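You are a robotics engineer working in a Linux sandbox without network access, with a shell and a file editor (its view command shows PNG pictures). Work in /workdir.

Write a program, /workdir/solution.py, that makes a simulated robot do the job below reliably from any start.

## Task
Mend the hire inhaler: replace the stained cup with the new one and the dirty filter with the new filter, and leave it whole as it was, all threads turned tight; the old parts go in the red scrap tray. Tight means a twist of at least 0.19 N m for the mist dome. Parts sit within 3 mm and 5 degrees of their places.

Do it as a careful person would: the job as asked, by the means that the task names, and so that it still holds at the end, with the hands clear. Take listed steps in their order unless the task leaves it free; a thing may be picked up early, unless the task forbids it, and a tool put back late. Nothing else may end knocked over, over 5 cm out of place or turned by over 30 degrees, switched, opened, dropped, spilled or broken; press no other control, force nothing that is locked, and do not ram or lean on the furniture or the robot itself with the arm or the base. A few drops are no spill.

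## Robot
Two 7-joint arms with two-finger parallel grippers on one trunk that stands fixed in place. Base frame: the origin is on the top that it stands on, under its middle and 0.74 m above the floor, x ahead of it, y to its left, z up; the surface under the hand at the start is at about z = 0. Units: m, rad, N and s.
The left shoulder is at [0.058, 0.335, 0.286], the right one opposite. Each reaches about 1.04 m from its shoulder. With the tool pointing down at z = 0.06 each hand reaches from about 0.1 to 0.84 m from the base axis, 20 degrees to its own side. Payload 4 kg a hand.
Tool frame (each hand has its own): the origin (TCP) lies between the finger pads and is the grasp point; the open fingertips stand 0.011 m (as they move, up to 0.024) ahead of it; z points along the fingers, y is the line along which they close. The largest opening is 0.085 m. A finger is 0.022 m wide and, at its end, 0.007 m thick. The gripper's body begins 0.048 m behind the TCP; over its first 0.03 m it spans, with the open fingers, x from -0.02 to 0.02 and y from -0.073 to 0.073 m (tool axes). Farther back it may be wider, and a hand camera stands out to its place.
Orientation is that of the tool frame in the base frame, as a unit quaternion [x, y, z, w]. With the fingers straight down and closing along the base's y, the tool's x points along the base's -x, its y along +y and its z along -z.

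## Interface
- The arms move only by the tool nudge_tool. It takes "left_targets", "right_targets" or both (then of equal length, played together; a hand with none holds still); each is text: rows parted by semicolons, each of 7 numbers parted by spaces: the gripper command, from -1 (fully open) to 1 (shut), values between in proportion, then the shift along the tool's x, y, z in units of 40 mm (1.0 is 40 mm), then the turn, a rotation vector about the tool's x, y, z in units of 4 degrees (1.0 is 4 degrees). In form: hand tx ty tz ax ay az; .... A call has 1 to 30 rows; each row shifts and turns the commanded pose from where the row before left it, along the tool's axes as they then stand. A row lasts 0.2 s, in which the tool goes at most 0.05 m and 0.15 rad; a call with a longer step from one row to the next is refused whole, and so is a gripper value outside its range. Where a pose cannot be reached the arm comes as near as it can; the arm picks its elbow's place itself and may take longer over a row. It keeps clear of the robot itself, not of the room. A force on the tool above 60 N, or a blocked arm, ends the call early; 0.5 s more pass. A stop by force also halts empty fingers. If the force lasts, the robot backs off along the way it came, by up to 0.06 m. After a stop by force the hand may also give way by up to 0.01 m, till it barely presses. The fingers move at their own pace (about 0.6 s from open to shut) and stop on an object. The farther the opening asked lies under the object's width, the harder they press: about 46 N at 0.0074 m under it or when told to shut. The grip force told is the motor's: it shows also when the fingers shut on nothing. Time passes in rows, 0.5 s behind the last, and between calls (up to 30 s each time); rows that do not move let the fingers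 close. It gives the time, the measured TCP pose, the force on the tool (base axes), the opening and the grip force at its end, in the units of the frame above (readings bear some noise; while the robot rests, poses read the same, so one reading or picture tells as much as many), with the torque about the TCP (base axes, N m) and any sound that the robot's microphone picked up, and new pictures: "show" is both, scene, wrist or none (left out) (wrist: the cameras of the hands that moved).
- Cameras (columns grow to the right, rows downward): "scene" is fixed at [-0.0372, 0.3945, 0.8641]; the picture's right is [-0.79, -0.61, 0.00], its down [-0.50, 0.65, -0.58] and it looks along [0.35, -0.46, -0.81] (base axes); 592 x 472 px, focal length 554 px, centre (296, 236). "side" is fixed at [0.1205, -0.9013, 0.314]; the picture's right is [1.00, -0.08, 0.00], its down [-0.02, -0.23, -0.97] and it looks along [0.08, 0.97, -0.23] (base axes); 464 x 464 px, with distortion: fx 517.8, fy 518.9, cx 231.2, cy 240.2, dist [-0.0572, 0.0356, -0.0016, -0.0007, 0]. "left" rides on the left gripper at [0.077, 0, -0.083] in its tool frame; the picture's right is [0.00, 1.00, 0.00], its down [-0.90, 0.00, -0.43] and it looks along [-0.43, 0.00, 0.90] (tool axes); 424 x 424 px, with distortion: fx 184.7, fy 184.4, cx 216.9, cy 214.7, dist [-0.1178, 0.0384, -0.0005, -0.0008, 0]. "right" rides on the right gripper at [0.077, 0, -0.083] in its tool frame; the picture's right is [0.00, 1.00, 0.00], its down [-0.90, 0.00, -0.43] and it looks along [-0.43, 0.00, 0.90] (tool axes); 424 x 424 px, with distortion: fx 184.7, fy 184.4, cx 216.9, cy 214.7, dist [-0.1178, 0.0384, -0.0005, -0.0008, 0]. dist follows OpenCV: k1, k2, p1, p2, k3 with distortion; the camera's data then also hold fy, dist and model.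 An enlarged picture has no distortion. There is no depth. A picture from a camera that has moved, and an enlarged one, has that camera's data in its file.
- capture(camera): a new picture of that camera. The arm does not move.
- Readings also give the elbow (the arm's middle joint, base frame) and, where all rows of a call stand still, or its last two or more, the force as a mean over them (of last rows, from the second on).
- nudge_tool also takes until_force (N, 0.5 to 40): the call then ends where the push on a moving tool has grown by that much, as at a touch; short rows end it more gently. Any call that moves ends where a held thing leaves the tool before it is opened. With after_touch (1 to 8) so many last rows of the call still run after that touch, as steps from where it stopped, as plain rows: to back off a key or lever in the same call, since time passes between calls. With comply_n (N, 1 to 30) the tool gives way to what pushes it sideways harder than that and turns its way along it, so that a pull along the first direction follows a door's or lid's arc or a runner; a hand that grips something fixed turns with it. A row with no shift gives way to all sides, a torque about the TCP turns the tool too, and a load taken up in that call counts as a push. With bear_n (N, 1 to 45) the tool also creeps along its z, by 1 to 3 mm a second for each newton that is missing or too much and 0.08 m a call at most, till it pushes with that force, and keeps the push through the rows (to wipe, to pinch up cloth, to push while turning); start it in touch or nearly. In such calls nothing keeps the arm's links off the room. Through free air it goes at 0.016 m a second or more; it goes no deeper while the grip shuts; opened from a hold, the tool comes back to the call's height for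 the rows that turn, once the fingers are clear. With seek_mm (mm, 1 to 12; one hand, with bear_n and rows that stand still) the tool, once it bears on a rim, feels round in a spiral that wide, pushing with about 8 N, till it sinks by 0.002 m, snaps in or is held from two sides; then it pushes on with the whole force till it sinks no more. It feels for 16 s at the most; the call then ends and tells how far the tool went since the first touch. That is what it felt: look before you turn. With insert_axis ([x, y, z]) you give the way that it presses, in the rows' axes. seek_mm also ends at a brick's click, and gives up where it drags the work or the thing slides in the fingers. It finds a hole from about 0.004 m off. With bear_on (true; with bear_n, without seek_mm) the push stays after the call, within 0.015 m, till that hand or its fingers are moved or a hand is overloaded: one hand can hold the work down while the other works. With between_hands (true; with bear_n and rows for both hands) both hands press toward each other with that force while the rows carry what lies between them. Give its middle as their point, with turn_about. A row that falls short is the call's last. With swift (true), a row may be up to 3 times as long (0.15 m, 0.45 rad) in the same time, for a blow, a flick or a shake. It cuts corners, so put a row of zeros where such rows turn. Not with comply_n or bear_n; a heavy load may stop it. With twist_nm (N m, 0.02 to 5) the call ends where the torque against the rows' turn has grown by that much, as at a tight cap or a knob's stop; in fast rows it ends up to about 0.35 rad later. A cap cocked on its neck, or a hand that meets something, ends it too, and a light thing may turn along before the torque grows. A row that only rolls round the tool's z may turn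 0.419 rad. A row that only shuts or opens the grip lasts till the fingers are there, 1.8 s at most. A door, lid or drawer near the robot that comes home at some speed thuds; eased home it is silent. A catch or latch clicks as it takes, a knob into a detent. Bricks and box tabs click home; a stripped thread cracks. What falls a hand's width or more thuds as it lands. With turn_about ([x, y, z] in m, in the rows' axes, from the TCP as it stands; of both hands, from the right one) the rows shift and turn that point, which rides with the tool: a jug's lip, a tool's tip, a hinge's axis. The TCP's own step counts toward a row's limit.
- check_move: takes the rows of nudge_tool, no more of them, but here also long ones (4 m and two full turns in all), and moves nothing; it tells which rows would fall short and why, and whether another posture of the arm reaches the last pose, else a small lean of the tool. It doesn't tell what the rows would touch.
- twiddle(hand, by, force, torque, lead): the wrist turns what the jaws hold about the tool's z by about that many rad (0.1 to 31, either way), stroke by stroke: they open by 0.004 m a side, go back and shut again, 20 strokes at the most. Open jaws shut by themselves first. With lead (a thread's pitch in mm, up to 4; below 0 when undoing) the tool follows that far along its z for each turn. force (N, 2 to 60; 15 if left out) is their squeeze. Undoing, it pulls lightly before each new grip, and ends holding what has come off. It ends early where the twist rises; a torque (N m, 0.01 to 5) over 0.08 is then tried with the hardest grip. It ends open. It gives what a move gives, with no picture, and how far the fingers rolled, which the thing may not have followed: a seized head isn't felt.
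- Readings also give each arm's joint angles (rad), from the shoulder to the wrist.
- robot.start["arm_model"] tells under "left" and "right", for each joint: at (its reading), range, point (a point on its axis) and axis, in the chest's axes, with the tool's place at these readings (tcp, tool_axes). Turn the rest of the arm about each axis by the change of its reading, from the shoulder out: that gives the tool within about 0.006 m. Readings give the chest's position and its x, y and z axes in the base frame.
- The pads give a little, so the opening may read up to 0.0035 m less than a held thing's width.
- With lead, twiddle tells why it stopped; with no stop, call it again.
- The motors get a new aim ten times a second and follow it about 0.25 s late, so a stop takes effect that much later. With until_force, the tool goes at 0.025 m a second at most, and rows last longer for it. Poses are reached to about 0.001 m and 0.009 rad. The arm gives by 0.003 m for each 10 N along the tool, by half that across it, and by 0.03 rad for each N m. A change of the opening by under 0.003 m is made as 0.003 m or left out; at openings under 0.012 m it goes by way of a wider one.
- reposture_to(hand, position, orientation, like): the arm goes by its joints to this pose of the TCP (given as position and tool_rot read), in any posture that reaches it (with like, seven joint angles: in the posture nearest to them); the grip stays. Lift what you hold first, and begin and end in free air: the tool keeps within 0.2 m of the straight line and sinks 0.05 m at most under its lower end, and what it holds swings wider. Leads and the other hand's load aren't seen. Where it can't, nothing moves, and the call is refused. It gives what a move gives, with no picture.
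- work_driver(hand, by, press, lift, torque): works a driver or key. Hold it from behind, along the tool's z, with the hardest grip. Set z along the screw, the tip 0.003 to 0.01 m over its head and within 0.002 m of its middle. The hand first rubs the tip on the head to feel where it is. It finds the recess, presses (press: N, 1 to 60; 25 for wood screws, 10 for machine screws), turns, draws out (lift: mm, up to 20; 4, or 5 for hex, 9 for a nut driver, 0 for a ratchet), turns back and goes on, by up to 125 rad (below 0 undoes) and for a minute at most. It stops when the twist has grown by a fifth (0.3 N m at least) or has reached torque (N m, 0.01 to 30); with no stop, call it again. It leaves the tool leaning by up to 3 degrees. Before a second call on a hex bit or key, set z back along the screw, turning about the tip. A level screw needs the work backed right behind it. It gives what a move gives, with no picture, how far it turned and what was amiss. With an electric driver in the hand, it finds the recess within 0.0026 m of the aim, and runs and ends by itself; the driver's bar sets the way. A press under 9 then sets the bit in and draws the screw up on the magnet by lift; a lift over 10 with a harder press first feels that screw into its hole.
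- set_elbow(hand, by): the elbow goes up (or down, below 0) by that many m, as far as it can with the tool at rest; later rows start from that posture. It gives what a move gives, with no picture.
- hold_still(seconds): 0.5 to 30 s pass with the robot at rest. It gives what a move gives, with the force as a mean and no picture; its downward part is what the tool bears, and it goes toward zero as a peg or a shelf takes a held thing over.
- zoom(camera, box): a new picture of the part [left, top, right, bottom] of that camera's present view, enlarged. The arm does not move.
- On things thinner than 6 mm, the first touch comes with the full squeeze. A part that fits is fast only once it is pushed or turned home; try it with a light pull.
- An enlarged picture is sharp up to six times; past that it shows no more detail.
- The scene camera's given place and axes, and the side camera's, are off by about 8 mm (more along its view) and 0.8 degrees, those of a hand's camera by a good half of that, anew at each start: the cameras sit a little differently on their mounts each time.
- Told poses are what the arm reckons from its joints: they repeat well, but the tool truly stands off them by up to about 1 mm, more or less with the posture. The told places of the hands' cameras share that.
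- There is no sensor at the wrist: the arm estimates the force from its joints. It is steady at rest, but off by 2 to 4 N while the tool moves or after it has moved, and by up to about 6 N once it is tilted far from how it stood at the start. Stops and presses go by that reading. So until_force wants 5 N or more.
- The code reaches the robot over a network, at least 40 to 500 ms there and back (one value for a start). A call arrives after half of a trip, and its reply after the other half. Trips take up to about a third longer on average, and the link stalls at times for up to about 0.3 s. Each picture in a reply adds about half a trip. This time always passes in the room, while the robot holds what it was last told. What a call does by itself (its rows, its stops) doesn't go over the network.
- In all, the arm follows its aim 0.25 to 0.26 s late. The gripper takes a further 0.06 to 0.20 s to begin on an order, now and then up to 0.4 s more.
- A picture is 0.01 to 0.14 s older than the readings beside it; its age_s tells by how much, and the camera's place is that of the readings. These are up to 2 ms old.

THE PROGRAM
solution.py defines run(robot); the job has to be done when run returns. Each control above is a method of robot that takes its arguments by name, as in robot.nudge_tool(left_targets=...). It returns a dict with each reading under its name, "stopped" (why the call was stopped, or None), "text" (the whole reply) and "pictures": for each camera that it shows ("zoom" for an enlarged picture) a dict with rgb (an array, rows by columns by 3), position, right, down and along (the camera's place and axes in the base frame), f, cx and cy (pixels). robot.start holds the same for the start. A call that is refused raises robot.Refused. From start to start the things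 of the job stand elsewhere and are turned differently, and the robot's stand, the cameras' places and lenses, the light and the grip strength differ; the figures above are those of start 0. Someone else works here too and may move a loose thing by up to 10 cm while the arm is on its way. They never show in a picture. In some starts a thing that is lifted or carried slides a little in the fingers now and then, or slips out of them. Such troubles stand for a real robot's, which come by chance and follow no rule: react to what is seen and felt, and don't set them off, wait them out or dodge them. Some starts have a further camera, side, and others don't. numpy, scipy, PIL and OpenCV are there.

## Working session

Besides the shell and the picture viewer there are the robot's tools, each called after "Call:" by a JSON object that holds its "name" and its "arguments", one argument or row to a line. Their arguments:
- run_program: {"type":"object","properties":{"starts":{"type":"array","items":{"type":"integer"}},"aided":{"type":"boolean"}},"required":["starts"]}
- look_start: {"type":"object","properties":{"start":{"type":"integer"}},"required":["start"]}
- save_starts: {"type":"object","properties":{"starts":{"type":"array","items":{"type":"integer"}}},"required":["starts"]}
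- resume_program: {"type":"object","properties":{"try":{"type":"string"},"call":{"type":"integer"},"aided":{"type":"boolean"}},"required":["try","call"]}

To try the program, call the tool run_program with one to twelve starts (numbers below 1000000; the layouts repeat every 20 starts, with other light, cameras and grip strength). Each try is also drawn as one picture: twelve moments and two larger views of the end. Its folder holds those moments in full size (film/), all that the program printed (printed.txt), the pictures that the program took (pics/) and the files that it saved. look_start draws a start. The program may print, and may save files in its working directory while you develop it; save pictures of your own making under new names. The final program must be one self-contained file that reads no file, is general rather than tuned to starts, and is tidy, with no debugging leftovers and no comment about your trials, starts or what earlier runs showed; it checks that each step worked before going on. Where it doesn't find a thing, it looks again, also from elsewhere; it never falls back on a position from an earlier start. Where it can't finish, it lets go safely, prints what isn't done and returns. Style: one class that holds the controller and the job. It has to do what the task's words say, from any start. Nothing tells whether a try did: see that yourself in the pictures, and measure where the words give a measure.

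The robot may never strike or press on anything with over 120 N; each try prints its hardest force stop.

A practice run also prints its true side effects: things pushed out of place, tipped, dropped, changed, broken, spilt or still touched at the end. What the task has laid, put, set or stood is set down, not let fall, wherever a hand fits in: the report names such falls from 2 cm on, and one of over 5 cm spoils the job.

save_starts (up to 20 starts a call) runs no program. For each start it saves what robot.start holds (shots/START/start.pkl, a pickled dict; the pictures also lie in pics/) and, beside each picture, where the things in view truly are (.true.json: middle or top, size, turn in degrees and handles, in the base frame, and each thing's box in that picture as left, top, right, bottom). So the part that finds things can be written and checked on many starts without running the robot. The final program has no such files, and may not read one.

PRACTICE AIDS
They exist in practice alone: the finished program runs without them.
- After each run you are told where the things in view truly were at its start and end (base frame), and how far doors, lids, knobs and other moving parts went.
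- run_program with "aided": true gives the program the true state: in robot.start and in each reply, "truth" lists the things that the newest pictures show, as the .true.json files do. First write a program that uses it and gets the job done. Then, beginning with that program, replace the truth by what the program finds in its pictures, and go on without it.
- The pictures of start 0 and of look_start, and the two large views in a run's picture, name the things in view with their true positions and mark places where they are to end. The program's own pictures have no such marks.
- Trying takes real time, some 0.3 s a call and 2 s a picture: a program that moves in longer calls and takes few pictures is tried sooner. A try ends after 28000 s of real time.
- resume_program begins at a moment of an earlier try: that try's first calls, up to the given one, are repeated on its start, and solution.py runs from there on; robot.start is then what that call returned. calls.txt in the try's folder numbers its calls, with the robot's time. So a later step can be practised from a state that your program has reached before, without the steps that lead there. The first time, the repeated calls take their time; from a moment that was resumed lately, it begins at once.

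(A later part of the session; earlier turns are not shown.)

Call:
{"name": "run_program", "arguments": {
  "starts": [100,101,102,103,104,106,107,109,111,112,136,138],
  "aided": true
}}

```text
start 100: the program ran to its end; ended at 1413 s after 698 calls; force stops 0; side effects: none; picture: runs/034_start100/film.png
truly, at the start (base frame, m): new cup middle [0.133, 0.054, 0.019], turned 51.0 degrees; new filter middle [0.28, 0.274, 0.014], turned -17.0 degrees; mist dome middle [0.312, 0.062, 0.09], turned -80.0 degrees; mouthpiece middle [0.312, 0.062, 0.126], turned -80.0 degrees; filter cap middle [0.331, -0.041, 0.071], turned -80.0 degrees; stained cup middle [0.312, 0.062, 0.071], turned -80.0 degrees; red scrap tray top [0.246, -0.308, 0.004], turned -49.0 degrees; leaflet middle [0.513, 0.137, 0.133], turned -88.0 degrees; hire inhaler middle [0.315, 0.017, 0.037], turned -80.0 degrees; sea salt spray box middle [0.524, 0.475, 0.075], turned -84.0 degrees; scrap tray middle [0.246, -0.308, 0.014], turned -49.0 degrees
truly, at the end (base frame, m): new cup middle [0.312, 0.062, 0.071], turned 52.0 degrees; new filter middle [0.33, -0.042, 0.066], turned -12.0 degrees; mist dome middle [0.312, 0.062, 0.09], turned -168.0 degrees; mouthpiece middle [0.312, 0.062, 0.126], turned -168.0 degrees; filter cap middle [0.33, -0.041, 0.071], turned 43.0 degrees; stained cup middle [0.229, -0.292, 0.023], turned -40.0 degrees; dirty filter middle [0.258, -0.322, 0.018], turned -79.0 degrees; red scrap tray top [0.246, -0.309, 0.004], turned -49.0 degrees; sea salt spray box middle [0.503, 0.558, 0.075], turned -77.0 degrees; sea salt spray box middle [0.524, 0.475, 0.075], turned -84.0 degrees; wash bottle middle [0.66, -0.38, 0.105], turned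 -105.0 degrees; leaflet middle [0.349, 0.857, 0.133], turned -170.0 degrees; scrap tray middle [0.246, -0.309, 0.014], turned -49.0 degrees; box of nitrile gloves middle [0.707, -0.701, 0.033], turned -76.0 degrees
DROP new cup [0.1323 0.0538 0.0478] install/lift/rise/move
Trouble: the new cup slipped out of the fingers.
Trouble: the new cup is not where it was.
The mist dome took a twist of 0.49 N m.
DROP new filter [ 0.33   -0.0397  0.1131] install/insert/move
Trouble: the new filter slipped out of the fingers.
Trouble: the hand can't bring the new filter to its seat.
Trouble: there is no room to set the new filter down.
Trouble: there is no room to set the new filter down.
Trouble: there is no room to set the new filter down.
Trouble: the hand can't bring the new filter to its seat.
Trouble: there is no room to set the new filter down.
Trouble: there is no room to set the new filter down.
Trouble: there is no room to set the new filter down.
DROP filter cap [ 0.3295 -0.0411  0.1073] put_cap_on/insert/lower/gives_way/move
Trouble: the filter cap slipped out of the fingers.
The inhaler is mended.
REAL 1502 CPU 163

start 101: the program ran to its end; ended at 1267 s after 690 calls; force stops 0; side effects: none; picture: runs/034_start101/film.png
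truly, at the start (base frame, m): new cup middle [0.159, 0.318, 0.019], turned 54.0 degrees; new filter middle [0.35, 0.206, 0.014], turned -47.0 degrees; mist dome middle [0.331, 0.111, 0.09], turned -90.0 degrees; mouthpiece middle [0.331, 0.111, 0.126], turned -90.0 degrees; filter cap middle [0.331, 0.006, 0.071], turned -90.0 degrees; stained cup middle [0.331, 0.111, 0.071], turned -90.0 degrees; red scrap tray top [0.225, -0.201, 0.004], turned -58.0 degrees; sea salt spray box middle [0.611, 0.482, 0.075], turned -94.0 degrees; sea salt spray box middle [0.604, 0.567, 0.075], turned -87.0 degrees; leaflet middle [0.561, 0.208, 0.133], turned -92.0 degrees; hire inhaler middle [0.326, 0.066, 0.037], turned -90.0 degrees; scrap tray middle [0.225, -0.201, 0.014], turned -58.0 degrees
truly, at the end (base frame, m): new cup middle [0.331, 0.111, 0.071], turned 150.0 degrees; mist dome middle [0.331, 0.111, 0.09], turned -174.0 degrees; mouthpiece middle [0.331, 0.111, 0.126], turned -174.0 degrees; filter cap middle [0.331, 0.006, 0.071], turned 10.0 degrees; stained cup middle [0.207, -0.179, 0.023], turned -139.0 degrees; dirty filter middle [0.237, -0.229, 0.018], turned -99.0 degrees; red scrap tray top [0.225, -0.202, 0.004], turned -58.0 degrees; sea salt spray box middle [0.604, 0.567, 0.075], turned -87.0 degrees; sea salt spray box middle [0.611, 0.482, 0.075], turned -94.0 degrees; wash bottle middle [0.597, -0.384, 0.105], turned -115.0 degrees; box of nitrile gloves middle [0.588, -0.708, 0.033], turned -86.0 degrees; leaflet middle [0.503, 0.888, 0.133], turned -180.0 degrees; leaflet middle [0.561, 0.208, 0.133], turned -92.0 degrees
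DROP mist dome [0.3301 0.1114 0.1033] take_dome_off/screw/roll
Trouble: the mist dome slipped out of the fingers.
Trouble: the new cup is not where it was.
DROP new cup [0.3335 0.1162 0.1357] install/insert/move
Trouble: the new cup slipped out of the fingers.
The mist dome took a twist of 0.71 N m.
DROP dirty filter [ 0.2347 -0.2179  0.0424] scrap/set_down/lower/gives_way/move
Trouble: the dirty filter slipped out of the fingers.
DROP filter cap [0.3301 0.0058 0.0848] put_cap_on/insert/lower/ease/move
Trouble: the filter cap slipped out of the fingers.
The inhaler is mended.
REAL 1413 CPU 181

start 102: the program ran to its end; ended at 1183 s after 621 calls; force stops 0; side effects: none; picture: runs/034_start102/film.png
truly, at the start (base frame, m): new cup middle [0.281, 0.27, 0.019], turned 178.0 degrees; new filter middle [0.257, 0.325, 0.014], turned 113.0 degrees; mist dome middle [0.281, 0.108, 0.09], turned -78.0 degrees; mouthpiece middle [0.281, 0.108, 0.126], turned -78.0 degrees; filter cap middle [0.302, 0.005, 0.071], turned -78.0 degrees; stained cup middle [0.281, 0.108, 0.071], turned -78.0 degrees; red scrap tray top [0.196, -0.203, 0.004], turned -46.0 degrees; leaflet middle [0.507, 0.169, 0.133], turned -78.0 degrees; sea salt spray box middle [0.482, 0.527, 0.075], turned -82.0 degrees; hire inhaler middle [0.285, 0.063, 0.037], turned -78.0 degrees; sea salt spray box middle [0.46, 0.609, 0.075], turned -75.0 degrees; scrap tray middle [0.196, -0.203, 0.014], turned -46.0 degrees
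truly, at the end (base frame, m): new cup middle [0.281, 0.108, 0.071], turned 162.0 degrees; new filter middle [0.303, 0.005, 0.066], turned 93.0 degrees; mist dome middle [0.281, 0.108, 0.09], turned -166.0 degrees; mouthpiece middle [0.281, 0.108, 0.126], turned -166.0 degrees; filter cap middle [0.302, 0.005, 0.071], turned 63.0 degrees; stained cup middle [0.182, -0.189, 0.023], turned -108.0 degrees; dirty filter middle [0.218, -0.222, 0.018], turned -75.0 degrees; red scrap tray top [0.196, -0.203, 0.004], turned -46.0 degrees; sea salt spray box middle [0.482, 0.527, 0.075], turned -82.0 degrees; sea salt spray box middle [0.46, 0.609, 0.075], turned -75.0 degrees; wash bottle middle [0.639, -0.325, 0.105], turned -103.0 degrees; box of nitrile gloves middle [0.695, -0.644, 0.033], turned -74.0 degrees
DROP mist dome [0.2812 0.1087 0.1034] take_dome_off/screw/roll
Trouble: the mist dome slipped out of the fingers.
DROP new cup [0.2819 0.1081 0.1333] install/insert/move
Trouble: the new cup slipped out of the fingers.
The mist dome took a twist of 0.83 N m.
DROP dirty filter [ 0.2201 -0.2219  0.0749] scrap/set_down/lower/move
Trouble: the dirty filter slipped out of the fingers.
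DROP new filter [0.2617 0.3247 0.0405] install/lift/rise/move
Trouble: the new filter slipped out of the fingers.
The inhaler is mended.
REAL 1347 CPU 152

start 103: the program ran to its end; ended at 1147 s after 658 calls; force stops 0; side effects: none; picture: runs/034_start103/film.png
truly, at the start (base frame, m): new cup middle [0.304, -0.007, 0.019], turned 163.0 degrees; new filter middle [0.079, 0.227, 0.014], turned 98.0 degrees; mist dome middle [0.207, 0.076, 0.09], turned -91.0 degrees; mouthpiece middle [0.207, 0.076, 0.126], turned -91.0 degrees; filter cap middle [0.206, -0.029, 0.071], turned -91.0 degrees; stained cup middle [0.207, 0.076, 0.071], turned -91.0 degrees; red scrap tray top [0.209, -0.269, 0.004], turned -108.0 degrees; leaflet middle [0.445, 0.069, 0.133], turned -92.0 degrees; sea salt spray box middle [0.495, 0.441, 0.075], turned -95.0 degrees; sea salt spray box middle [0.49, 0.526, 0.075], turned -88.0 degrees; wash bottle middle [0.463, -0.424, 0.105], turned -116.0 degrees; hire inhaler middle [0.202, 0.031, 0.037], turned -91.0 degrees; scrap tray middle [0.209, -0.269, 0.014], turned -108.0 degrees
truly, at the end (base frame, m): new cup middle [0.208, 0.076, 0.071], turned 55.0 degrees; new filter middle [0.206, -0.03, 0.066], turned -162.0 degrees; mist dome middle [0.207, 0.076, 0.09], turned -167.0 degrees; mouthpiece middle [0.207, 0.076, 0.126], turned -167.0 degrees; filter cap middle [0.206, -0.029, 0.071], turned 40.0 degrees; stained cup middle [0.223, -0.25, 0.023], turned -101.0 degrees; dirty filter middle [0.206, -0.297, 0.013], turned 120.0 degrees; red scrap tray top [0.21, -0.27, 0.004], turned -108.0 degrees; sea salt spray box middle [0.49, 0.526, 0.075], turned -88.0 degrees; sea salt spray box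 middle [0.495, 0.441, 0.075], turned -95.0 degrees; wash bottle middle [0.463, -0.424, 0.105], turned -116.0 degrees; box of nitrile gloves middle [0.448, -0.748, 0.033], turned -87.0 degrees; leaflet middle [0.396, 0.849, 0.133], turned 179.0 degrees
DROP mist dome [0.2079 0.0754 0.1057] put_dome_on/insert/lower/gives_way/move
Trouble: the mist dome slipped out of the fingers.
The mist dome took a twist of 0.49 N m.
DROP dirty filter [ 0.2073 -0.2957  0.0839] scrap/set_down/move
Trouble: the dirty filter slipped out of the fingers.
Trouble: neither hand could get at the new filter.
DROP new filter [0.0822 0.2234 0.0406] install/lift/rise/move
Trouble: the new filter slipped out of the fingers.
DROP filter cap [ 0.2061 -0.0289  0.116 ] put_cap_on/insert/move
Trouble: the filter cap slipped out of the fingers.
The inhaler is mended.
REAL 1345 CPU 190

start 104: the program ran to its end; ended at 968 s after 561 calls; force stops 0; side effects: none; picture: runs/034_start104/film.png
truly, at the start (base frame, m): new cup middle [0.409, 0.071, 0.019], turned -156.0 degrees; new filter middle [0.156, 0.012, 0.014], turned 79.0 degrees; mist dome middle [0.304, 0.099, 0.09], turned -81.0 degrees; mouthpiece middle [0.304, 0.099, 0.126], turned -81.0 degrees; filter cap middle [0.32, -0.004, 0.071], turned -81.0 degrees; stained cup middle [0.304, 0.099, 0.071], turned -81.0 degrees; red scrap tray top [0.333, -0.277, 0.004], turned -114.0 degrees; leaflet middle [0.533, 0.15, 0.133], turned -81.0 degrees; hire inhaler middle [0.306, 0.054, 0.037], turned -81.0 degrees; scrap tray middle [0.333, -0.277, 0.014], turned -114.0 degrees; sea salt spray box middle [0.525, 0.508, 0.075], turned -85.0 degrees
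truly, at the end (base frame, m): new cup middle [0.304, 0.099, 0.071], turned -112.0 degrees; new filter middle [0.32, -0.005, 0.066], turned 76.0 degrees; mist dome middle [0.304, 0.099, 0.09], turned -164.0 degrees; mouthpiece middle [0.304, 0.099, 0.126], turned -164.0 degrees; filter cap middle [0.32, -0.005, 0.071], turned 30.0 degrees; stained cup middle [0.341, -0.256, 0.023], turned -121.0 degrees; dirty filter middle [0.32, -0.299, 0.018], turned -149.0 degrees; red scrap tray top [0.333, -0.277, 0.004], turned -114.0 degrees; sea salt spray box middle [0.506, 0.591, 0.075], turned -78.0 degrees; sea salt spray box middle [0.525, 0.508, 0.075], turned -85.0 degrees; wash bottle middle [0.641, -0.35, 0.105], turned -106.0 degrees; box of nitrile gloves middle [0.682, -0.672, 0.033], turned -77.0 degrees; scrap tray middle [0.333, -0.277, 0.014], turned -114.0 degrees; leaflet middle [0.358, 0.893, 0.133], turned -171.0 degrees
DROP new cup [0.3028 0.0985 0.1241] install/insert/move
Trouble: the new cup slipped out of the fingers.
The mist dome took a twist of 0.92 N m.
DROP dirty filter [ 0.324  -0.2985  0.0427] scrap/set_down/lower/gives_way/move
Trouble: the dirty filter slipped out of the fingers.
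DROP new filter [ 0.3203 -0.0037  0.1151] install/insert/move
Trouble: the new filter slipped out of the fingers.
The inhaler is mended.
REAL 1115 CPU 120

start 106: the program ran to its end; ended at 1036 s after 600 calls; force stops 0; side effects: none; picture: runs/034_start106/film.png
truly, at the start (base frame, m): new cup middle [0.236, 0.03, 0.019], turned -2.0 degrees; new filter middle [0.44, 0.249, 0.014], turned -70.0 degrees; mist dome middle [0.38, -0.033, 0.09], turned -92.0 degrees; mouthpiece middle [0.38, -0.033, 0.126], turned -92.0 degrees; filter cap middle [0.377, -0.138, 0.071], turned -92.0 degrees; stained cup middle [0.38, -0.033, 0.071], turned -92.0 degrees; red scrap tray top [0.253, -0.3, 0.004], turned -89.0 degrees; hire inhaler middle [0.373, -0.078, 0.037], turned -92.0 degrees; leaflet middle [0.583, -0.069, 0.133], turned -99.0 degrees; scrap tray middle [0.253, -0.3, 0.014], turned -89.0 degrees
truly, at the end (base frame, m): new cup middle [0.379, -0.032, 0.071], turned -21.0 degrees; new filter middle [0.376, -0.138, 0.066], turned -124.0 degrees; mist dome middle [0.38, -0.033, 0.09], turned -172.0 degrees; mouthpiece middle [0.38, -0.033, 0.126], turned -172.0 degrees; filter cap middle [0.377, -0.138, 0.071], turned -2.0 degrees; stained cup middle [0.249, -0.268, 0.023], turned -83.0 degrees; dirty filter middle [0.249, -0.317, 0.018], turned -122.0 degrees; red scrap tray top [0.254, -0.302, 0.004], turned -89.0 degrees; wash bottle middle [0.629, -0.537, 0.105], turned -117.0 degrees; leaflet middle [0.578, 0.738, 0.133], turned 178.0 degrees; box of nitrile gloves middle [0.145, 0.639, 0.033], turned 172.0 degrees; scrap tray middle [0.254, -0.302, 0.014], turned -89.0 degrees
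DROP stained cup [ 0.2493 -0.2661  0.0514] scrap/set_down/lower/gives_way/move
Trouble: the stained cup slipped out of the fingers.
DROP filter cap [ 0.2214 -0.0769  0.0294] take_cap_off/park/set_down/lower/ease/move
Trouble: the filter cap slipped out of the fingers.
DROP new cup [0.2362 0.0302 0.0478] install/lift/rise/move
Trouble: the new cup slipped out of the fingers.
The mist dome took a twist of 0.80 N m.
DROP new filter [ 0.3769 -0.139   0.1147] install/insert/move
Trouble: the new filter slipped out of the fingers.
The inhaler is mended.
REAL 1220 CPU 147

start 107: the program ran to its end; ended at 999 s after 553 calls; force stops 0; side effects: none; picture: runs/034_start107/film.png
truly, at the start (base frame, m): new cup middle [0.322, 0.211, 0.019], turned 177.0 degrees; new filter middle [0.219, 0.026, 0.014], turned -50.0 degrees; mist dome middle [0.314, 0.074, 0.09], turned -75.0 degrees; mouthpiece middle [0.314, 0.074, 0.126], turned -75.0 degrees; filter cap middle [0.341, -0.028, 0.071], turned -75.0 degrees; stained cup middle [0.314, 0.074, 0.071], turned -75.0 degrees; red scrap tray top [0.37, -0.248, 0.004], turned -98.0 degrees; leaflet middle [0.55, 0.07, 0.133], turned -71.0 degrees; hire inhaler middle [0.32, 0.029, 0.037], turned -75.0 degrees; sea salt spray box middle [0.49, 0.503, 0.075], turned -79.0 degrees; scrap tray middle [0.37, -0.248, 0.014], turned -98.0 degrees; sea salt spray box middle [0.463, 0.584, 0.075], turned -72.0 degrees
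truly, at the end (base frame, m): new cup middle [0.314, 0.074, 0.071], turned 177.0 degrees; new filter middle [0.341, -0.027, 0.066], turned 171.0 degrees; mist dome middle [0.314, 0.074, 0.09], turned 165.0 degrees; mouthpiece middle [0.314, 0.074, 0.126], turned 165.0 degrees; filter cap middle [0.341, -0.028, 0.071], turned 62.0 degrees; stained cup middle [0.37, -0.221, 0.023], turned 165.0 degrees; dirty filter middle [0.362, -0.269, 0.018], turned -53.0 degrees; red scrap tray top [0.37, -0.248, 0.004], turned -98.0 degrees; sea salt spray box middle [0.463, 0.584, 0.075], turned -72.0 degrees; sea salt spray box middle [0.49, 0.503, 0.075], turned -79.0 degrees; wash bottle middle [0.697, -0.338, 0.105], turned -100.0 degrees; leaflet middle [0.283, 0.869, 0.133], turned -165.0 degrees
DROP new cup [0.3218 0.211  0.0475] install/lift/rise/move
Trouble: the new cup slipped out of the fingers.
The mist dome took a twist of 0.86 N m.
DROP dirty filter [ 0.3637 -0.2689  0.0825] scrap/set_down/move
Trouble: the dirty filter slipped out of the fingers.
DROP filter cap [ 0.3401 -0.0273  0.1198] put_cap_on/insert/move
Trouble: the filter cap slipped out of the fingers.
The inhaler is mended.
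REAL 1162 CPU 121

start 109: the program ran to its end; ended at 1166 s after 726 calls; force stops 0; side effects: none; picture: runs/034_start109/film.png
truly, at the start (base frame, m): new cup middle [0.367, 0.221, 0.019], turned -113.0 degrees; new filter middle [0.453, 0.24, 0.014], turned -42.0 degrees; mist dome middle [0.39, 0.111, 0.09], turned -91.0 degrees; mouthpiece middle [0.39, 0.111, 0.126], turned -91.0 degrees; filter cap middle [0.389, 0.006, 0.071], turned -91.0 degrees; stained cup middle [0.39, 0.111, 0.071], turned -91.0 degrees; red scrap tray top [0.395, -0.18, 0.004], turned -77.0 degrees; hire inhaler middle [0.385, 0.066, 0.037], turned -91.0 degrees; scrap tray middle [0.395, -0.18, 0.014], turned -77.0 degrees; leaflet middle [0.624, 0.124, 0.133], turned -91.0 degrees
truly, at the end (base frame, m): new cup middle [0.391, 0.112, 0.071], turned -82.0 degrees; new filter middle [0.389, 0.006, 0.066], turned -67.0 degrees; mist dome middle [0.39, 0.112, 0.09], turned -179.0 degrees; mouthpiece middle [0.39, 0.112, 0.126], turned -179.0 degrees; filter cap middle [0.389, 0.007, 0.071], turned 19.0 degrees; stained cup middle [0.386, -0.156, 0.023], turned -70.0 degrees; dirty filter middle [0.401, -0.204, 0.018], turned -32.0 degrees; red scrap tray top [0.395, -0.18, 0.004], turned -77.0 degrees; sea salt spray box middle [0.675, 0.478, 0.075], turned -95.0 degrees; wash bottle middle [0.65, -0.387, 0.105], turned -116.0 degrees; box of nitrile gloves middle [0.636, -0.711, 0.033], turned -87.0 degrees
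DROP mist dome [0.3901 0.1111 0.1031] take_dome_off/stay
Trouble: the mist dome slipped out of the fingers.
DROP filter cap [0.3918 0.0024 0.0912] take_cap_off/lift/rise/move
Trouble: the filter cap slipped out of the fingers.
The mist dome took a twist of 0.99 N m.
DROP dirty filter [ 0.4022 -0.2044  0.0422] scrap/set_down/lower/ease/move
Trouble: the dirty filter slipped out of the fingers.
Trouble: the dirty filter is not to be found.
DROP new filter [0.3882 0.007  0.1147] install/insert/move
Trouble: the new filter slipped out of the fingers.
The inhaler is mended.
REAL 1383 CPU 188

start 111: the program ran to its end; ended at 1149 s after 607 calls; force stops 0; side effects: none; picture: runs/034_start111/film.png
truly, at the start (base frame, m): new cup middle [0.429, -0.056, 0.019], turned -120.0 degrees; new filter middle [0.278, 0.151, 0.014], turned -54.0 degrees; mist dome middle [0.379, 0.134, 0.09], turned -86.0 degrees; mouthpiece middle [0.379, 0.134, 0.126], turned -86.0 degrees; filter cap middle [0.386, 0.029, 0.071], turned -86.0 degrees; stained cup middle [0.379, 0.134, 0.071], turned -86.0 degrees; red scrap tray top [0.442, -0.236, 0.004], turned -87.0 degrees; leaflet middle [0.615, 0.147, 0.133], turned -86.0 degrees; hire inhaler middle [0.377, 0.089, 0.037], turned -86.0 degrees; scrap tray middle [0.442, -0.236, 0.014], turned -87.0 degrees; sea salt spray box middle [0.635, 0.521, 0.075], turned -90.0 degrees; wash bottle middle [0.675, -0.344, 0.105], turned -111.0 degrees; sea salt spray box middle [0.624, 0.606, 0.075], turned -83.0 degrees
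truly, at the end (base frame, m): new cup middle [0.379, 0.134, 0.071], turned -140.0 degrees; new filter middle [0.386, 0.029, 0.066], turned 175.0 degrees; mist dome middle [0.379, 0.134, 0.09], turned -138.0 degrees; mouthpiece middle [0.379, 0.134, 0.126], turned -138.0 degrees; filter cap middle [0.386, 0.029, 0.071], turned 55.0 degrees; stained cup middle [0.439, -0.215, 0.023], turned -96.0 degrees; dirty filter middle [0.439, -0.265, 0.018], turned -43.0 degrees; red scrap tray top [0.442, -0.236, 0.004], turned -87.0 degrees; sea salt spray box middle [0.624, 0.606, 0.075], turned -83.0 degrees; sea salt spray box middle [0.635, 0.521, 0.075], turned -90.0 degrees; wash bottle middle [0.675, -0.344, 0.105], turned -111.0 degrees; box of nitrile gloves middle [0.686, -0.668, 0.033], turned -82.0 degrees; pouring frame middle [0.447, -0.844, 0.005], turned -88.0 degrees
DROP mist dome [0.3786 0.1343 0.1039] take_dome_off/relax/move
Trouble: the mist dome slipped out of the fingers.
DROP new cup [ 0.4296 -0.0567  0.0476] install/lift/rise/move
Trouble: the new cup slipped out of the fingers.
The mist dome took a twist of 0.76 N m.
DROP dirty filter [ 0.439  -0.2661  0.0749] scrap/set_down/lower/move
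Trouble: the dirty filter slipped out of the fingers.
DROP filter cap [0.3868 0.0295 0.0848] put_cap_on/insert/lower/ease/move
Trouble: the filter cap slipped out of the fingers.
The inhaler is mended.
REAL 1286 CPU 144

start 112: the program ran to its end; ended at 1081 s after 647 calls; force stops 0; side effects: none; picture: runs/034_start112/film.png
truly, at the start (base frame, m): new cup middle [0.292, 0.18, 0.019], turned 145.0 degrees; new filter middle [0.316, 0.29, 0.014], turned 124.0 degrees; mist dome middle [0.338, 0.066, 0.09], turned -85.0 degrees; mouthpiece middle [0.338, 0.066, 0.126], turned -85.0 degrees; filter cap middle [0.347, -0.039, 0.071], turned -85.0 degrees; stained cup middle [0.338, 0.066, 0.071], turned -85.0 degrees; red scrap tray top [0.447, -0.257, 0.004], turned -62.0 degrees; leaflet middle [0.577, 0.074, 0.133], turned -85.0 degrees; hire inhaler middle [0.337, 0.02, 0.037], turned -85.0 degrees; scrap tray middle [0.447, -0.257, 0.014], turned -62.0 degrees; sea salt spray box middle [0.582, 0.461, 0.075], turned -89.0 degrees
truly, at the end (base frame, m): new cup middle [0.337, 0.065, 0.071], turned 125.0 degrees; new filter middle [0.348, -0.039, 0.066], turned 105.0 degrees; mist dome middle [0.337, 0.066, 0.09], turned 139.0 degrees; mouthpiece middle [0.337, 0.066, 0.126], turned 139.0 degrees; filter cap middle [0.348, -0.039, 0.071], turned 55.0 degrees; stained cup middle [0.46, -0.279, 0.023], turned -45.0 degrees; dirty filter middle [0.43, -0.239, 0.018], turned 166.0 degrees; red scrap tray top [0.447, -0.257, 0.004], turned -62.0 degrees; sea salt spray box middle [0.568, 0.545, 0.075], turned -82.0 degrees; sea salt spray box middle [0.582, 0.461, 0.075], turned -89.0 degrees; wash bottle middle [0.648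, -0.403, 0.105], turned -110.0 degrees; leaflet middle [0.438, 0.855, 0.133], turned -175.0 degrees; box of nitrile gloves middle [0.669, -0.727, 0.033], turned -81.0 degrees; scrap tray middle [0.447, -0.257, 0.014], turned -62.0 degrees
DROP filter cap [ 0.3475 -0.0443  0.0845] take_cap_off/comes_off/move
Trouble: the filter cap slipped out of the fingers.
DROP mist dome [0.3374 0.0649 0.1052] put_dome_on/insert/lower/gives_way/move
Trouble: the mist dome slipped out of the fingers.
The mist dome took a twist of 0.59 N m.
DROP dirty filter [ 0.4366 -0.2354  0.0431] scrap/set_down/lower/gives_way/move
Trouble: the dirty filter slipped out of the fingers.
DROP new filter [ 0.3485 -0.0391  0.1104] install/insert/move
Trouble: the new filter slipped out of the fingers.
The inhaler is mended.
REAL 1296 CPU 154

start 136: the program ran to its end; ended at 1139 s after 708 calls; force stops 0; side effects: none; picture: runs/034_start136/film.png
truly, at the start (base frame, m): new cup middle [0.304, 0.248, 0.019], turned -126.0 degrees; new filter middle [0.236, 0.146, 0.014], turned 84.0 degrees; mist dome middle [0.401, -0.059, 0.09], turned -83.0 degrees; mouthpiece middle [0.401, -0.059, 0.126], turned -83.0 degrees; filter cap middle [0.415, -0.163, 0.071], turned -83.0 degrees; stained cup middle [0.401, -0.059, 0.071], turned -83.0 degrees; red scrap tray top [0.285, -0.321, 0.004], turned -81.0 degrees; leaflet middle [0.604, 0.036, 0.133], turned -76.0 degrees; scrap tray middle [0.285, -0.321, 0.014], turned -81.0 degrees; hire inhaler middle [0.402, -0.104, 0.037], turned -83.0 degrees; sea salt spray box middle [0.633, 0.344, 0.075], turned -87.0 degrees; wash bottle middle [0.728, -0.516, 0.105], turned -108.0 degrees; sea salt spray box middle [0.616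, 0.428, 0.075], turned -80.0 degrees
truly, at the end (base frame, m): new cup middle [0.41, -0.064, 0.071], turned -153.0 degrees; new filter middle [0.418, -0.168, 0.066], turned 29.0 degrees; mist dome middle [0.41, -0.064, 0.09], turned -130.0 degrees; mouthpiece middle [0.408, -0.063, 0.128], turned -130.0 degrees; filter cap middle [0.418, -0.168, 0.071], turned -20.0 degrees; stained cup middle [0.284, -0.302, 0.023], turned -153.0 degrees; dirty filter middle [0.288, -0.34, 0.018], turned 174.0 degrees; red scrap tray top [0.285, -0.321, 0.004], turned -81.0 degrees; leaflet middle [0.475, 0.734, 0.133], turned -173.0 degrees; sea salt spray box middle [0.616, 0.428, 0.075], turned -80.0 degrees; sea salt spray box middle [0.633, 0.344, 0.075], turned -87.0 degrees; wash bottle middle [0.728, -0.516, 0.105], turned -108.0 degrees; scrap tray middle [0.285, -0.321, 0.014], turned -81.0 degrees
DROP filter cap [ 0.4181 -0.1663  0.0904] take_cap_off/lift/rise/move
Trouble: the filter cap slipped out of the fingers.
DROP new cup [ 0.4014 -0.0584  0.1344] install/insert/move
Trouble: the new cup slipped out of the fingers.
DROP mist dome [ 0.4013 -0.0586  0.1319] put_dome_on/insert/lower/move
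Trouble: the mist dome slipped out of the fingers.
The mist dome took a twist of 0.73 N m.
Trouble: the mist dome isn't seen in its place.
The mist dome took a twist of 0.83 N m.
DROP new filter [ 0.4176 -0.1687  0.1106] install/insert/move
Trouble: the new filter slipped out of the fingers.
The inhaler is mended.
REAL 1382 CPU 182

start 138: the program ran to its end; ended at 1205 s after 571 calls; force stops 0; side effects: none; picture: runs/034_start138/film.png
truly, at the start (base frame, m): new cup middle [0.104, 0.084, 0.019], turned -69.0 degrees; new filter middle [0.237, 0.229, 0.014], turned -169.0 degrees; mist dome middle [0.293, 0.054, 0.09], turned -77.0 degrees; mouthpiece middle [0.293, 0.054, 0.126], turned -77.0 degrees; filter cap middle [0.318, -0.048, 0.071], turned -77.0 degrees; stained cup middle [0.293, 0.054, 0.071], turned -77.0 degrees; red scrap tray top [0.436, -0.227, 0.004], turned -75.0 degrees; leaflet middle [0.505, 0.11, 0.133], turned -76.0 degrees; scrap tray middle [0.436, -0.227, 0.014], turned -75.0 degrees; hire inhaler middle [0.299, 0.009, 0.037], turned -77.0 degrees; wash bottle middle [0.666, -0.367, 0.105], turned -102.0 degrees; sea salt spray box middle [0.481, 0.479, 0.075], turned -81.0 degrees
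truly, at the end (base frame, m): new cup middle [0.293, 0.055, 0.071], turned -100.0 degrees; new filter middle [0.318, -0.048, 0.066], turned 167.0 degrees; mist dome middle [0.293, 0.054, 0.09], turned -162.0 degrees; mouthpiece middle [0.293, 0.054, 0.126], turned -162.0 degrees; filter cap middle [0.318, -0.048, 0.071], turned 24.0 degrees; stained cup middle [0.429, -0.201, 0.023], turned -169.0 degrees; dirty filter middle [0.438, -0.249, 0.018], turned -27.0 degrees; red scrap tray top [0.436, -0.227, 0.004], turned -75.0 degrees; sea salt spray box middle [0.455, 0.56, 0.075], turned -74.0 degrees; sea salt spray box middle [0.481, 0.479, 0.075], turned -81.0 degrees; wash bottle middle [0.666, -0.367, 0.105], turned -102.0 degrees; leaflet middle [0.283, 0.849, 0.133], turned -167.0 degrees
DROP stained cup [ 0.4309 -0.2026  0.0835] scrap/set_down/lower/move
Trouble: the stained cup slipped out of the fingers.
The mist dome took a twist of 0.48 N m.
DROP new filter [ 0.3176 -0.0483  0.1126] install/insert/move
Trouble: the new filter slipped out of the fingers.
DROP filter cap [ 0.3181 -0.048   0.085 ] put_cap_on/insert/lower/ease/move
Trouble: the filter cap slipped out of the fingers.
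The inhaler is mended.
REAL 1303 CPU 120
```

```bash
cd /workdir && grep -n '^## ' runs/034_start136/log.txt | cut -c1-220; awk '/^## DROP mist/{f=1} f' runs/034_start136/log.txt | grep -v 'overlook\|walk_round\|picture\|LOCATE' | head -75 | sed -E 's/ q=\[[^]]*\]//; s/ gf=[0-9.]+//' | cut -c1-260
```

```text
153:## DROP filter cap [ 0.4181 -0.1663  0.0904] take_cap_off/lift/rise/move
157:## Trouble: the filter cap slipped out of the fingers.
200:## FOUND filter cap True (array([ 0.415, -0.162,  0.071]), array([0., 0., 1.])) true ([0.415, -0.163, 0.072], 0)
251:## DROP new cup [ 0.4014 -0.0584  0.1344] install/insert/move
252:## Trouble: the new cup slipped out of the fingers.
286:## FOUND new cup True (array([ 0.402, -0.058,  0.071]), array([0., 0., 1.])) true ([0.402, -0.058, 0.071], 0)
337:## DROP mist dome [ 0.4013 -0.0586  0.1319] put_dome_on/insert/lower/move
338:## Trouble: the mist dome slipped out of the fingers.
375:## FOUND mist dome True (array([ 0.411, -0.064,  0.094]), array([0., 0., 1.])) true ([0.411, -0.063, 0.095], 0)
427:## The mist dome took a twist of 0.73 N m.
431:## Trouble: the mist dome isn't seen in its place.
475:## FOUND mist dome True (array([ 0.409, -0.064,  0.09 ]), array([0., 0., 1.])) true ([0.41, -0.064, 0.09], 0)
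491:## The mist dome took a twist of 0.83 N m.
541:## DROP new filter [ 0.4176 -0.1687  0.1106] install/insert/move
542:## Trouble: the new filter slipped out of the fingers.
588:## FOUND new filter True (array([ 0.418, -0.169,  0.066]), array([0., 0., 1.])) true ([0.418, -0.169, 0.066], 0)
665:## The inhaler is mended.
666:## REAL 1382 CPU 182
## DROP mist dome [ 0.4013 -0.0586  0.1319] put_dome_on/insert/lower/move
## Trouble: the mist dome slipped out of the fingers.
372 let_go/set_jaws t=603 r p=[ 0.4013 -0.0587  0.1319] y=40.0 l=-0.3 F=[-2.1, -0.5, -0.3] T=[0.17, -0.54, -0.09] o=0.0751  
   FIT find/make_out mist dome m=0.94 moved [0.2, -0.6, -0.3] tilt 0 err ([1.0, 0.0, 0.5], 0)
   FIT find/make_out mist dome m=0.92 moved [ 0.4091 -0.0575  0.0684] tilt 8 err ([-2.3, 0.3, -0.4], 0)
   SHARE 0.81
   FIT make_out/end_for_end mist dome m=-0.06 moved [-5.5, -1.1, -5.0] tilt 175 err ([-11.9, -0.3, -31.8], 0)
## FOUND mist dome True (array([ 0.411, -0.064,  0.094]), array([0., 0., 1.])) true ([0.411, -0.063, 0.095], 0)
415 put_dome_on/take_for_seat/aim_at/examine/peer/travel t=690 r p=[ 0.3354 -0.0503  0.1969] y=-10.1 l=-0.1 F=[-1.4, -1.0, 0.2] T=[0.22, -0.64, 0.06] o=0.0699  
   FIT examine/recognise mist dome m=1.64 moved [2.3, 4.1, 0.0] tilt 0 err ([2.5, 4.8, 0.8], 0)
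418 put_dome_on/take_for_seat/grasp/travel t=692 r p=[ 0.4127 -0.0684  0.1965] y=-10.0 l=-0.0 F=[-1.2, 0.0, 0.6] T=[-0.07, -0.45, -0.16] o=0.0699  
419 put_dome_on/take_for_seat/grasp t=693 r p=[ 0.4127 -0.0688  0.1813] y=-9.9 l=-0.1 F=[-1.1, 0.4, 0.7] T=[0.07, -0.61, -0.1] o=0.0699  
   FIT grasp/recognise mist dome m=0.88 moved [-2.8, -4.8, 0.0] tilt 0 err ([-0.3, 0.1, 0.8], 0)
421 put_dome_on/take_for_seat/grasp t=695 r p=[ 0.4121 -0.0652  0.1795] y=-9.9 l=-0.2 F=[-1.3, 0.3, -0.3] T=[0.02, -0.51, -0.07] o=0.0699  
422 put_dome_on/take_for_seat/grasp/lower t=699 r p=[ 0.412  -0.0653  0.1057] y=-9.9 l=-0.1 F=[-2.3, 0.2, 2.9] T=[0.04, -0.25, 0.07] o=0.0699 {'until_force': 7} 
423 put_dome_on/take_for_seat/grasp/set_jaws t=701 r p=[ 0.4121 -0.0633  0.1066] y=-9.8 l=-0.1 F=[-2.0, 3.1, 1.0] T=[0.44, -0.53, -0.11] o=0.057  
424 put_dome_on/lift/rise t=703 r p=[ 0.4119 -0.0654  0.1418] y=-9.8 l=0.0 F=[-1.1, -0.9, -0.9] T=[0.17, -0.34, 0.07] o=0.057  
426 put_dome_on/insert/measure_seat/peer/travel t=706 r p=[ 0.3532 -0.1173  0.1204] y=39.7 l=0.0 F=[-0.4, 0.1, -1.4] T=[0.01, -0.36, -0.16] o=0.0559  
   FIT insert/measure_seat cup's well m=1.35 moved [0.3, -5.4, 0.0] tilt 0 err [-0.4, -0.2, 0.0]
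   FIT insert/measure_load mist dome m=0.61 moved [-0.0, -0.0, -2.6] tilt 0 err ([0.6, -0.5, -1.6], 0)
430 put_dome_on/insert/travel t=709 r p=[ 0.409  -0.0631  0.1394] y=40.1 l=-0.1 F=[-0.5, 0.3, -0.1] T=[0.0, -0.43, -0.03] o=0.0559  
431 put_dome_on/insert t=710 r p=[ 0.4092 -0.0637  0.1346] y=40.1 l=0.0 F=[-1.1, 0.8, -1.2] T=[-0.18, -0.43, 0.03] o=0.0559  
432 put_dome_on/insert t=710 r p=[ 0.4096 -0.0639  0.13  ] y=40.1 l=0.0 F=[-1.3, 1.4, -0.7] T=[-0.12, -0.28, -0.03] o=0.0559  
   FIT insert/measure_load mist dome m=0.56 moved [0.0, -0.0, 0.4] tilt 0 err ([1.1, -0.4, -1.8], 1)
434 put_dome_on/insert/lower t=713 r p=[ 0.4097 -0.0633  0.1069] y=40.1 l=-0.1 F=[-0.9, -0.4, -0.1] T=[0.16, -0.15, -0.02] o=0.0559 {'until_force': 9} ["stopped in row 8 (right hand): the force on the tool changed by as much as was asked; the commanded pose no
435 put_dome_on/insert/lower/gives_way t=714 r p=[ 0.4097 -0.0633  0.1069] y=40.1 l=-0.1 F=[-1.6, -0.2, 7.5] T=[0.11, -0.07, -0.04] o=0.0559  
436 put_dome_on/insert/lower/ease t=715 r p=[ 0.4097 -0.0633  0.1069] y=40.1 l=-0.1 F=[0.3, 1.7, -0.9] T=[0.14, -0.17, -0.04] o=0.0559  
437 put_dome_on t=717 r p=[ 0.4097 -0.0633  0.1069] y=40.1 l=-0.2 F=[-1.7, 0.0, 7.6] T=[0.11, -0.12, -0.04] o=0.0559 {'bear_n': 8} 
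438 put_dome_on/screw/roll t=721 r p=[ 0.4088 -0.0647  0.1054] y=-114.7 l=0.1 F=[-3.9, -3.0, 10.9] T=[-0.08, -0.35, 0.09] o=0.0559 {'bear_n': 10, 'twist_nm': 0.7} 
439 put_dome_on/screw/regrip/relax t=722 r p=[ 0.4088 -0.0647  0.1054] y=-114.7 l=-0.0 F=[-2.5, -2.0, 5.2] T=[-0.05, -0.37, 0.06] o=0.0555  
440 put_dome_on/screw/regrip/set_jaws t=724 r p=[ 0.4088 -0.0648  0.1053] y=-114.7 l=0.1 F=[-1.0, 0.2, -0.3] T=[-0.06, -0.38, 0.05] o=0.0707  
441 put_dome_on/screw/regrip/rise t=725 r p=[ 0.4092 -0.064   0.1132] y=-114.7 l=0.1 F=[-1.5, 0.6, 0.5] T=[0.12, -0.46, -0.17] o=0.0707  
442 put_dome_on/screw/regrip/roll t=730 r p=[ 0.4094 -0.0641  0.1135] y=-170.8 l=0.1 F=[-0.3, 0.0, 0.1] T=[0.1, -0.46, -0.02] o=0.0707  
443 put_dome_on/screw/regrip t=731 r p=[ 0.4104 -0.0633  0.1126] y=-171.1 l=0.1 F=[-0.1, 0.7, -0.3] T=[0.03, -0.24, 0.05] o=0.0707  
444 put_dome_on/screw/regrip t=731 r p=[ 0.41   -0.0633  0.1087] y=-171.1 l=-0.2 F=[-2.0, 1.2, -1.0] T=[0.02, -0.48, 0.02] o=0.0707  
445 put_dome_on/screw/regrip/lower t=732 r p=[ 0.4098 -0.0633  0.1057] y=-171.1 l=-0.2 F=[-1.7, 0.1, -0.2] T=[0.07, -0.44, -0.12] o=0.0707 {'until_force': 7} 
446 put_dome_on/screw/regrip/set_jaws t=734 r p=[ 0.4098 -0.0635  0.106 ] y=-171.1 l=-0.1 F=[-1.7, -0.1, 0.0] T=[0.14, -0.44, -0.13] o=0.0562  
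447 put_dome_on/screw/roll t=742 r p=[ 0.4096 -0.0633  0.1034] y=-114.4 l=-0.1 F=[-3.6, -2.0, 11.2] T=[-0.02, -0.34, 0.0] o=0.0562 {'bear_n': 10, 'twist_nm': 0.7} 
448 put_dome_on/screw/regrip/relax t=743 r p=[ 0.4096 -0.0633  0.1034] y=-114.4 l=-0.1 F=[-1.8, -0.4, 3.2] T=[0.02, -0.42, -0.03] o=0.0562  
449 put_dome_on/screw/regrip/set_jaws t=744 r p=[ 0.4095 -0.0633  0.102 ] y=-114.4 l=-0.1 F=[-1.1, 0.6, 0.5] T=[-0.22, -0.4, -0.03] o=0.0699  
450 put_dome_on/screw/regrip/rise t=745 r p=[ 0.4092 -0.0636  0.1111] y=-114.4 l=-0.1 F=[-0.6, 0.3, 0.6] T=[-0.02, -0.35, -0.1] o=0.0699  
451 put_dome_on/screw/regrip/roll t=750 r p=[ 0.4097 -0.0639  0.1111] y=-170.6 l=0.3 F=[-0.9, 0.0, -0.7] T=[0.09, -0.48, -0.16] o=0.0699  
452 put_dome_on/screw/regrip t=751 r p=[ 0.4096 -0.064   0.113 ] y=-170.8 l=-0.1 F=[-2.1, 0.6, -0.5] T=[0.04, -0.55, -0.02] o=0.0699  
453 put_dome_on/screw/regrip t=752 r p=[ 0.4097 -0.0635  0.1092] y=-170.8 l=-0.1 F=[-1.6, -0.2, -1.2] T=[0.14, -0.48, 0.05] o=0.0699  
454 put_dome_on/screw/regrip/lower t=753 r p=[ 0.4096 -0.0638  0.1055] y=-170.9 l=-0.1 F=[-1.7, 0.0, -0.9] T=[-0.16, -0.42, -0.1] o=0.0699 {'until_force': 7} 
455 put_dome_on/screw/regrip/set_jaws t=754 r p=[ 0.4095 -0.0637  0.1053] y=-170.9 l=-0.2 F=[-1.6, -0.8, -0.6] T=[0.21, -0.41, -0.02] o=0.057  
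456 put_dome_on/screw/roll t=756 r p=[ 0.4095 -0.0639  0.1051] y=164.6 l=-0.0 F=[-3.4, -1.2, 10.3] T=[-0.09, -0.43, 0.08] o=0.057 {'bear_n': 10, 'twist_nm': 0.7} 
457 put_dome_on/screw/roll t=763 r p=[ 0.4091 -0.0633  0.1033] y=96.8 l=0.1 F=[-2.2, -2.1, 10.9] T=[-0.12, -0.31, 0.46] o=0.0555 {'bear_n': 12, 'twist_nm': 0.6} 
458 put_dome_on/screw/roll t=764 r p=[ 0.4091 -0.0632  0.103 ] y=94.9 l=0.0 F=[0.0, 0.1, -0.7] T=[-0.06, -0.2, -0.05] o=0.0555 {'bear_n': 12, 'twist_nm': 0.6} ['stopped in row 3 (right hand): the torque grew by the amount asked; the commanded pose is now the m
459 put_dome_on/roll t=765 r p=[ 0.4091 -0.0631  0.1029] y=94.5 l=0.1 F=[-2.5, -3.4, 16.7] T=[-0.23, 0.01, 0.3] o=0.0555 {'bear_n': 12} 
460 put_dome_on/roll t=766 r p=[ 0.4091 -0.0631  0.103 ] y=94.5 l=0.1 F=[-1.5, -2.7, 12.4] T=[-0.23, -0.04, 0.73] o=0.0555 {'bear_n': 12} 
461 put_dome_on/relax t=767 r p=[ 0.4092 -0.0631  0.103 ] y=94.5 l=0.1 F=[-0.6, -1.4, 3.8] T=[-0.09, -0.18, 0.73] o=0.0555  
462 put_dome_on/release/set_jaws t=769 r p=[ 0.4091 -0.0631  0.1029] y=94.5 l=0.1 F=[-0.6, 0.5, -1.5] T=[-0.09, -0.25, -0.05] o=0.0703  
463 put_dome_on/release/rise t=771 r p=[ 0.4084 -0.0627  0.186 ] y=92.6 l=0.2 F=[-1.1, -0.2, -0.6] T=[0.32, -0.36, 0.0] o=0.0703  
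## The mist dome took a twist of 0.73 N m.
465 put_dome_on/check_seated/examine/peer/travel t=773 r p=[ 0.4128 -0.1402  0.1923] y=92.9 l=-0.1 F=[-0.3, 0.4, -0.2] T=[0.0, -0.38, -0.13] o=0.0703  
   FIT examine/recognise mist dome m=1.75 moved [1.4, -3.5, -0.0] tilt 0 err ([1.5, -4.1, -0.0], 0)
## Trouble: the mist dome isn't seen in its place.
   FIT find/make_out mist dome m=0.00 moved [2.2, -0.5, -1.0] tilt 0 err ([1.3, -0.3, -4.9], 0)
   FIT find/make_out mist dome m=0.17 moved [ 0.2142 -0.5068  0.0275] tilt 59 err ([285.9, -362.8, -55.6], 0)
   FIT find/make_out mist dome m=0.95 moved [1.4, 0.2, 3.8] tilt 0 err ([-0.2, 0.8, 0.2], 0)
   FIT find/make_out mist dome m=0.97 moved [ 0.4137 -0.0657  0.0639] tilt 6 err ([0.3, -0.7, -1.9], 0)
   SHARE 0.8
   FIT make_out/end_for_end mist dome m=-0.06 moved [-0.1, 6.0, -7.0] tilt 171 err ([-11.5, 3.1, -32.9], 0)
## FOUND mist dome True (array([ 0.409, -0.064,  0.09 ]), array([0., 0., 1.])) true ([0.41, -0.064, 0.09], 0)
518 put_dome_on/take_for_seat/aim_at/examine/peer/travel t=888 r p=[ 0.3505 -0.1136  0.1928] y=40.1 l=-0.1 F=[-0.4, 0.1, -0.5] T=[0.01, -0.31, -0.16] o=0.0703  
   FIT examine/recognise mist dome m=1.71 moved [-1.9, -3.1, -0.0] tilt 0 err ([-2.4, -3.6, 0.1], 0)
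521 put_dome_on/take_for_seat/grasp/travel t=890 r p=[ 0.4058 -0.063   0.192 ] y=40.2 l=0.0 F=[-2.0, 0.5, 0.3] T=[-0.13, -0.39, -0.19] o=0.0703  
522 put_dome_on/take_for_seat/grasp t=891 r p=[ 0.4062 -0.0623  0.1769] y=40.2 l=0.0 F=[-1.0, -0.1, -0.9] T=[0.09, -0.46, -0.12] o=0.0703  
   FIT grasp/recognise mist dome m=0.87 moved [-1.6, -0.3, 0.0] tilt 0 err ([-4.1, -3.9, 0.1], 0)
524 put_dome_on/take_for_seat/grasp t=892 r p=[ 0.4056 -0.0634  0.1746] y=40.2 l=-0.1 F=[-1.8, 1.4, -1.1] T=[-0.02, -0.46, -0.23] o=0.0703  
525 put_dome_on/take_for_seat/grasp/lower t=896 r p=[ 0.4051 -0.063   0.1008] y=40.2 l=-0.1 F=[0.1, 0.5, 1.4] T=[0.07, -0.39, -0.18] o=0.0703 {'until_force': 7} 
526 put_dome_on/take_for_seat/grasp/set_jaws t=898 r p=[ 0.4071 -0.0654  0.102 ] y=39.6 l=0.0 F=[1.7, -3.1, 1.5] T=[-0.11, -0.62, -0.23] o=0.0559  
527 put_dome_on/screw/roll t=900 r p=[ 0.4081 -0.0643  0.1019] y=36.1 l=-0.4 F=[-1.1, 0.1, -0.2] T=[0.15, -0.49, 0.1] o=0.0551 {'bear_n': 12, 'twist_nm': 0.6} ['stopped in row 3 (right hand): the torque grew by the amount asked; the commanded pose is now the m
528 put_dome_on/roll t=900 r p=[ 0.4081 -0.0643  0.1018] y=36.0 l=-0.4 F=[-4.4, -3.7, 16.6] T=[0.14, -0.27, 0.6] o=0.0551 {'bear_n': 12} 
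```

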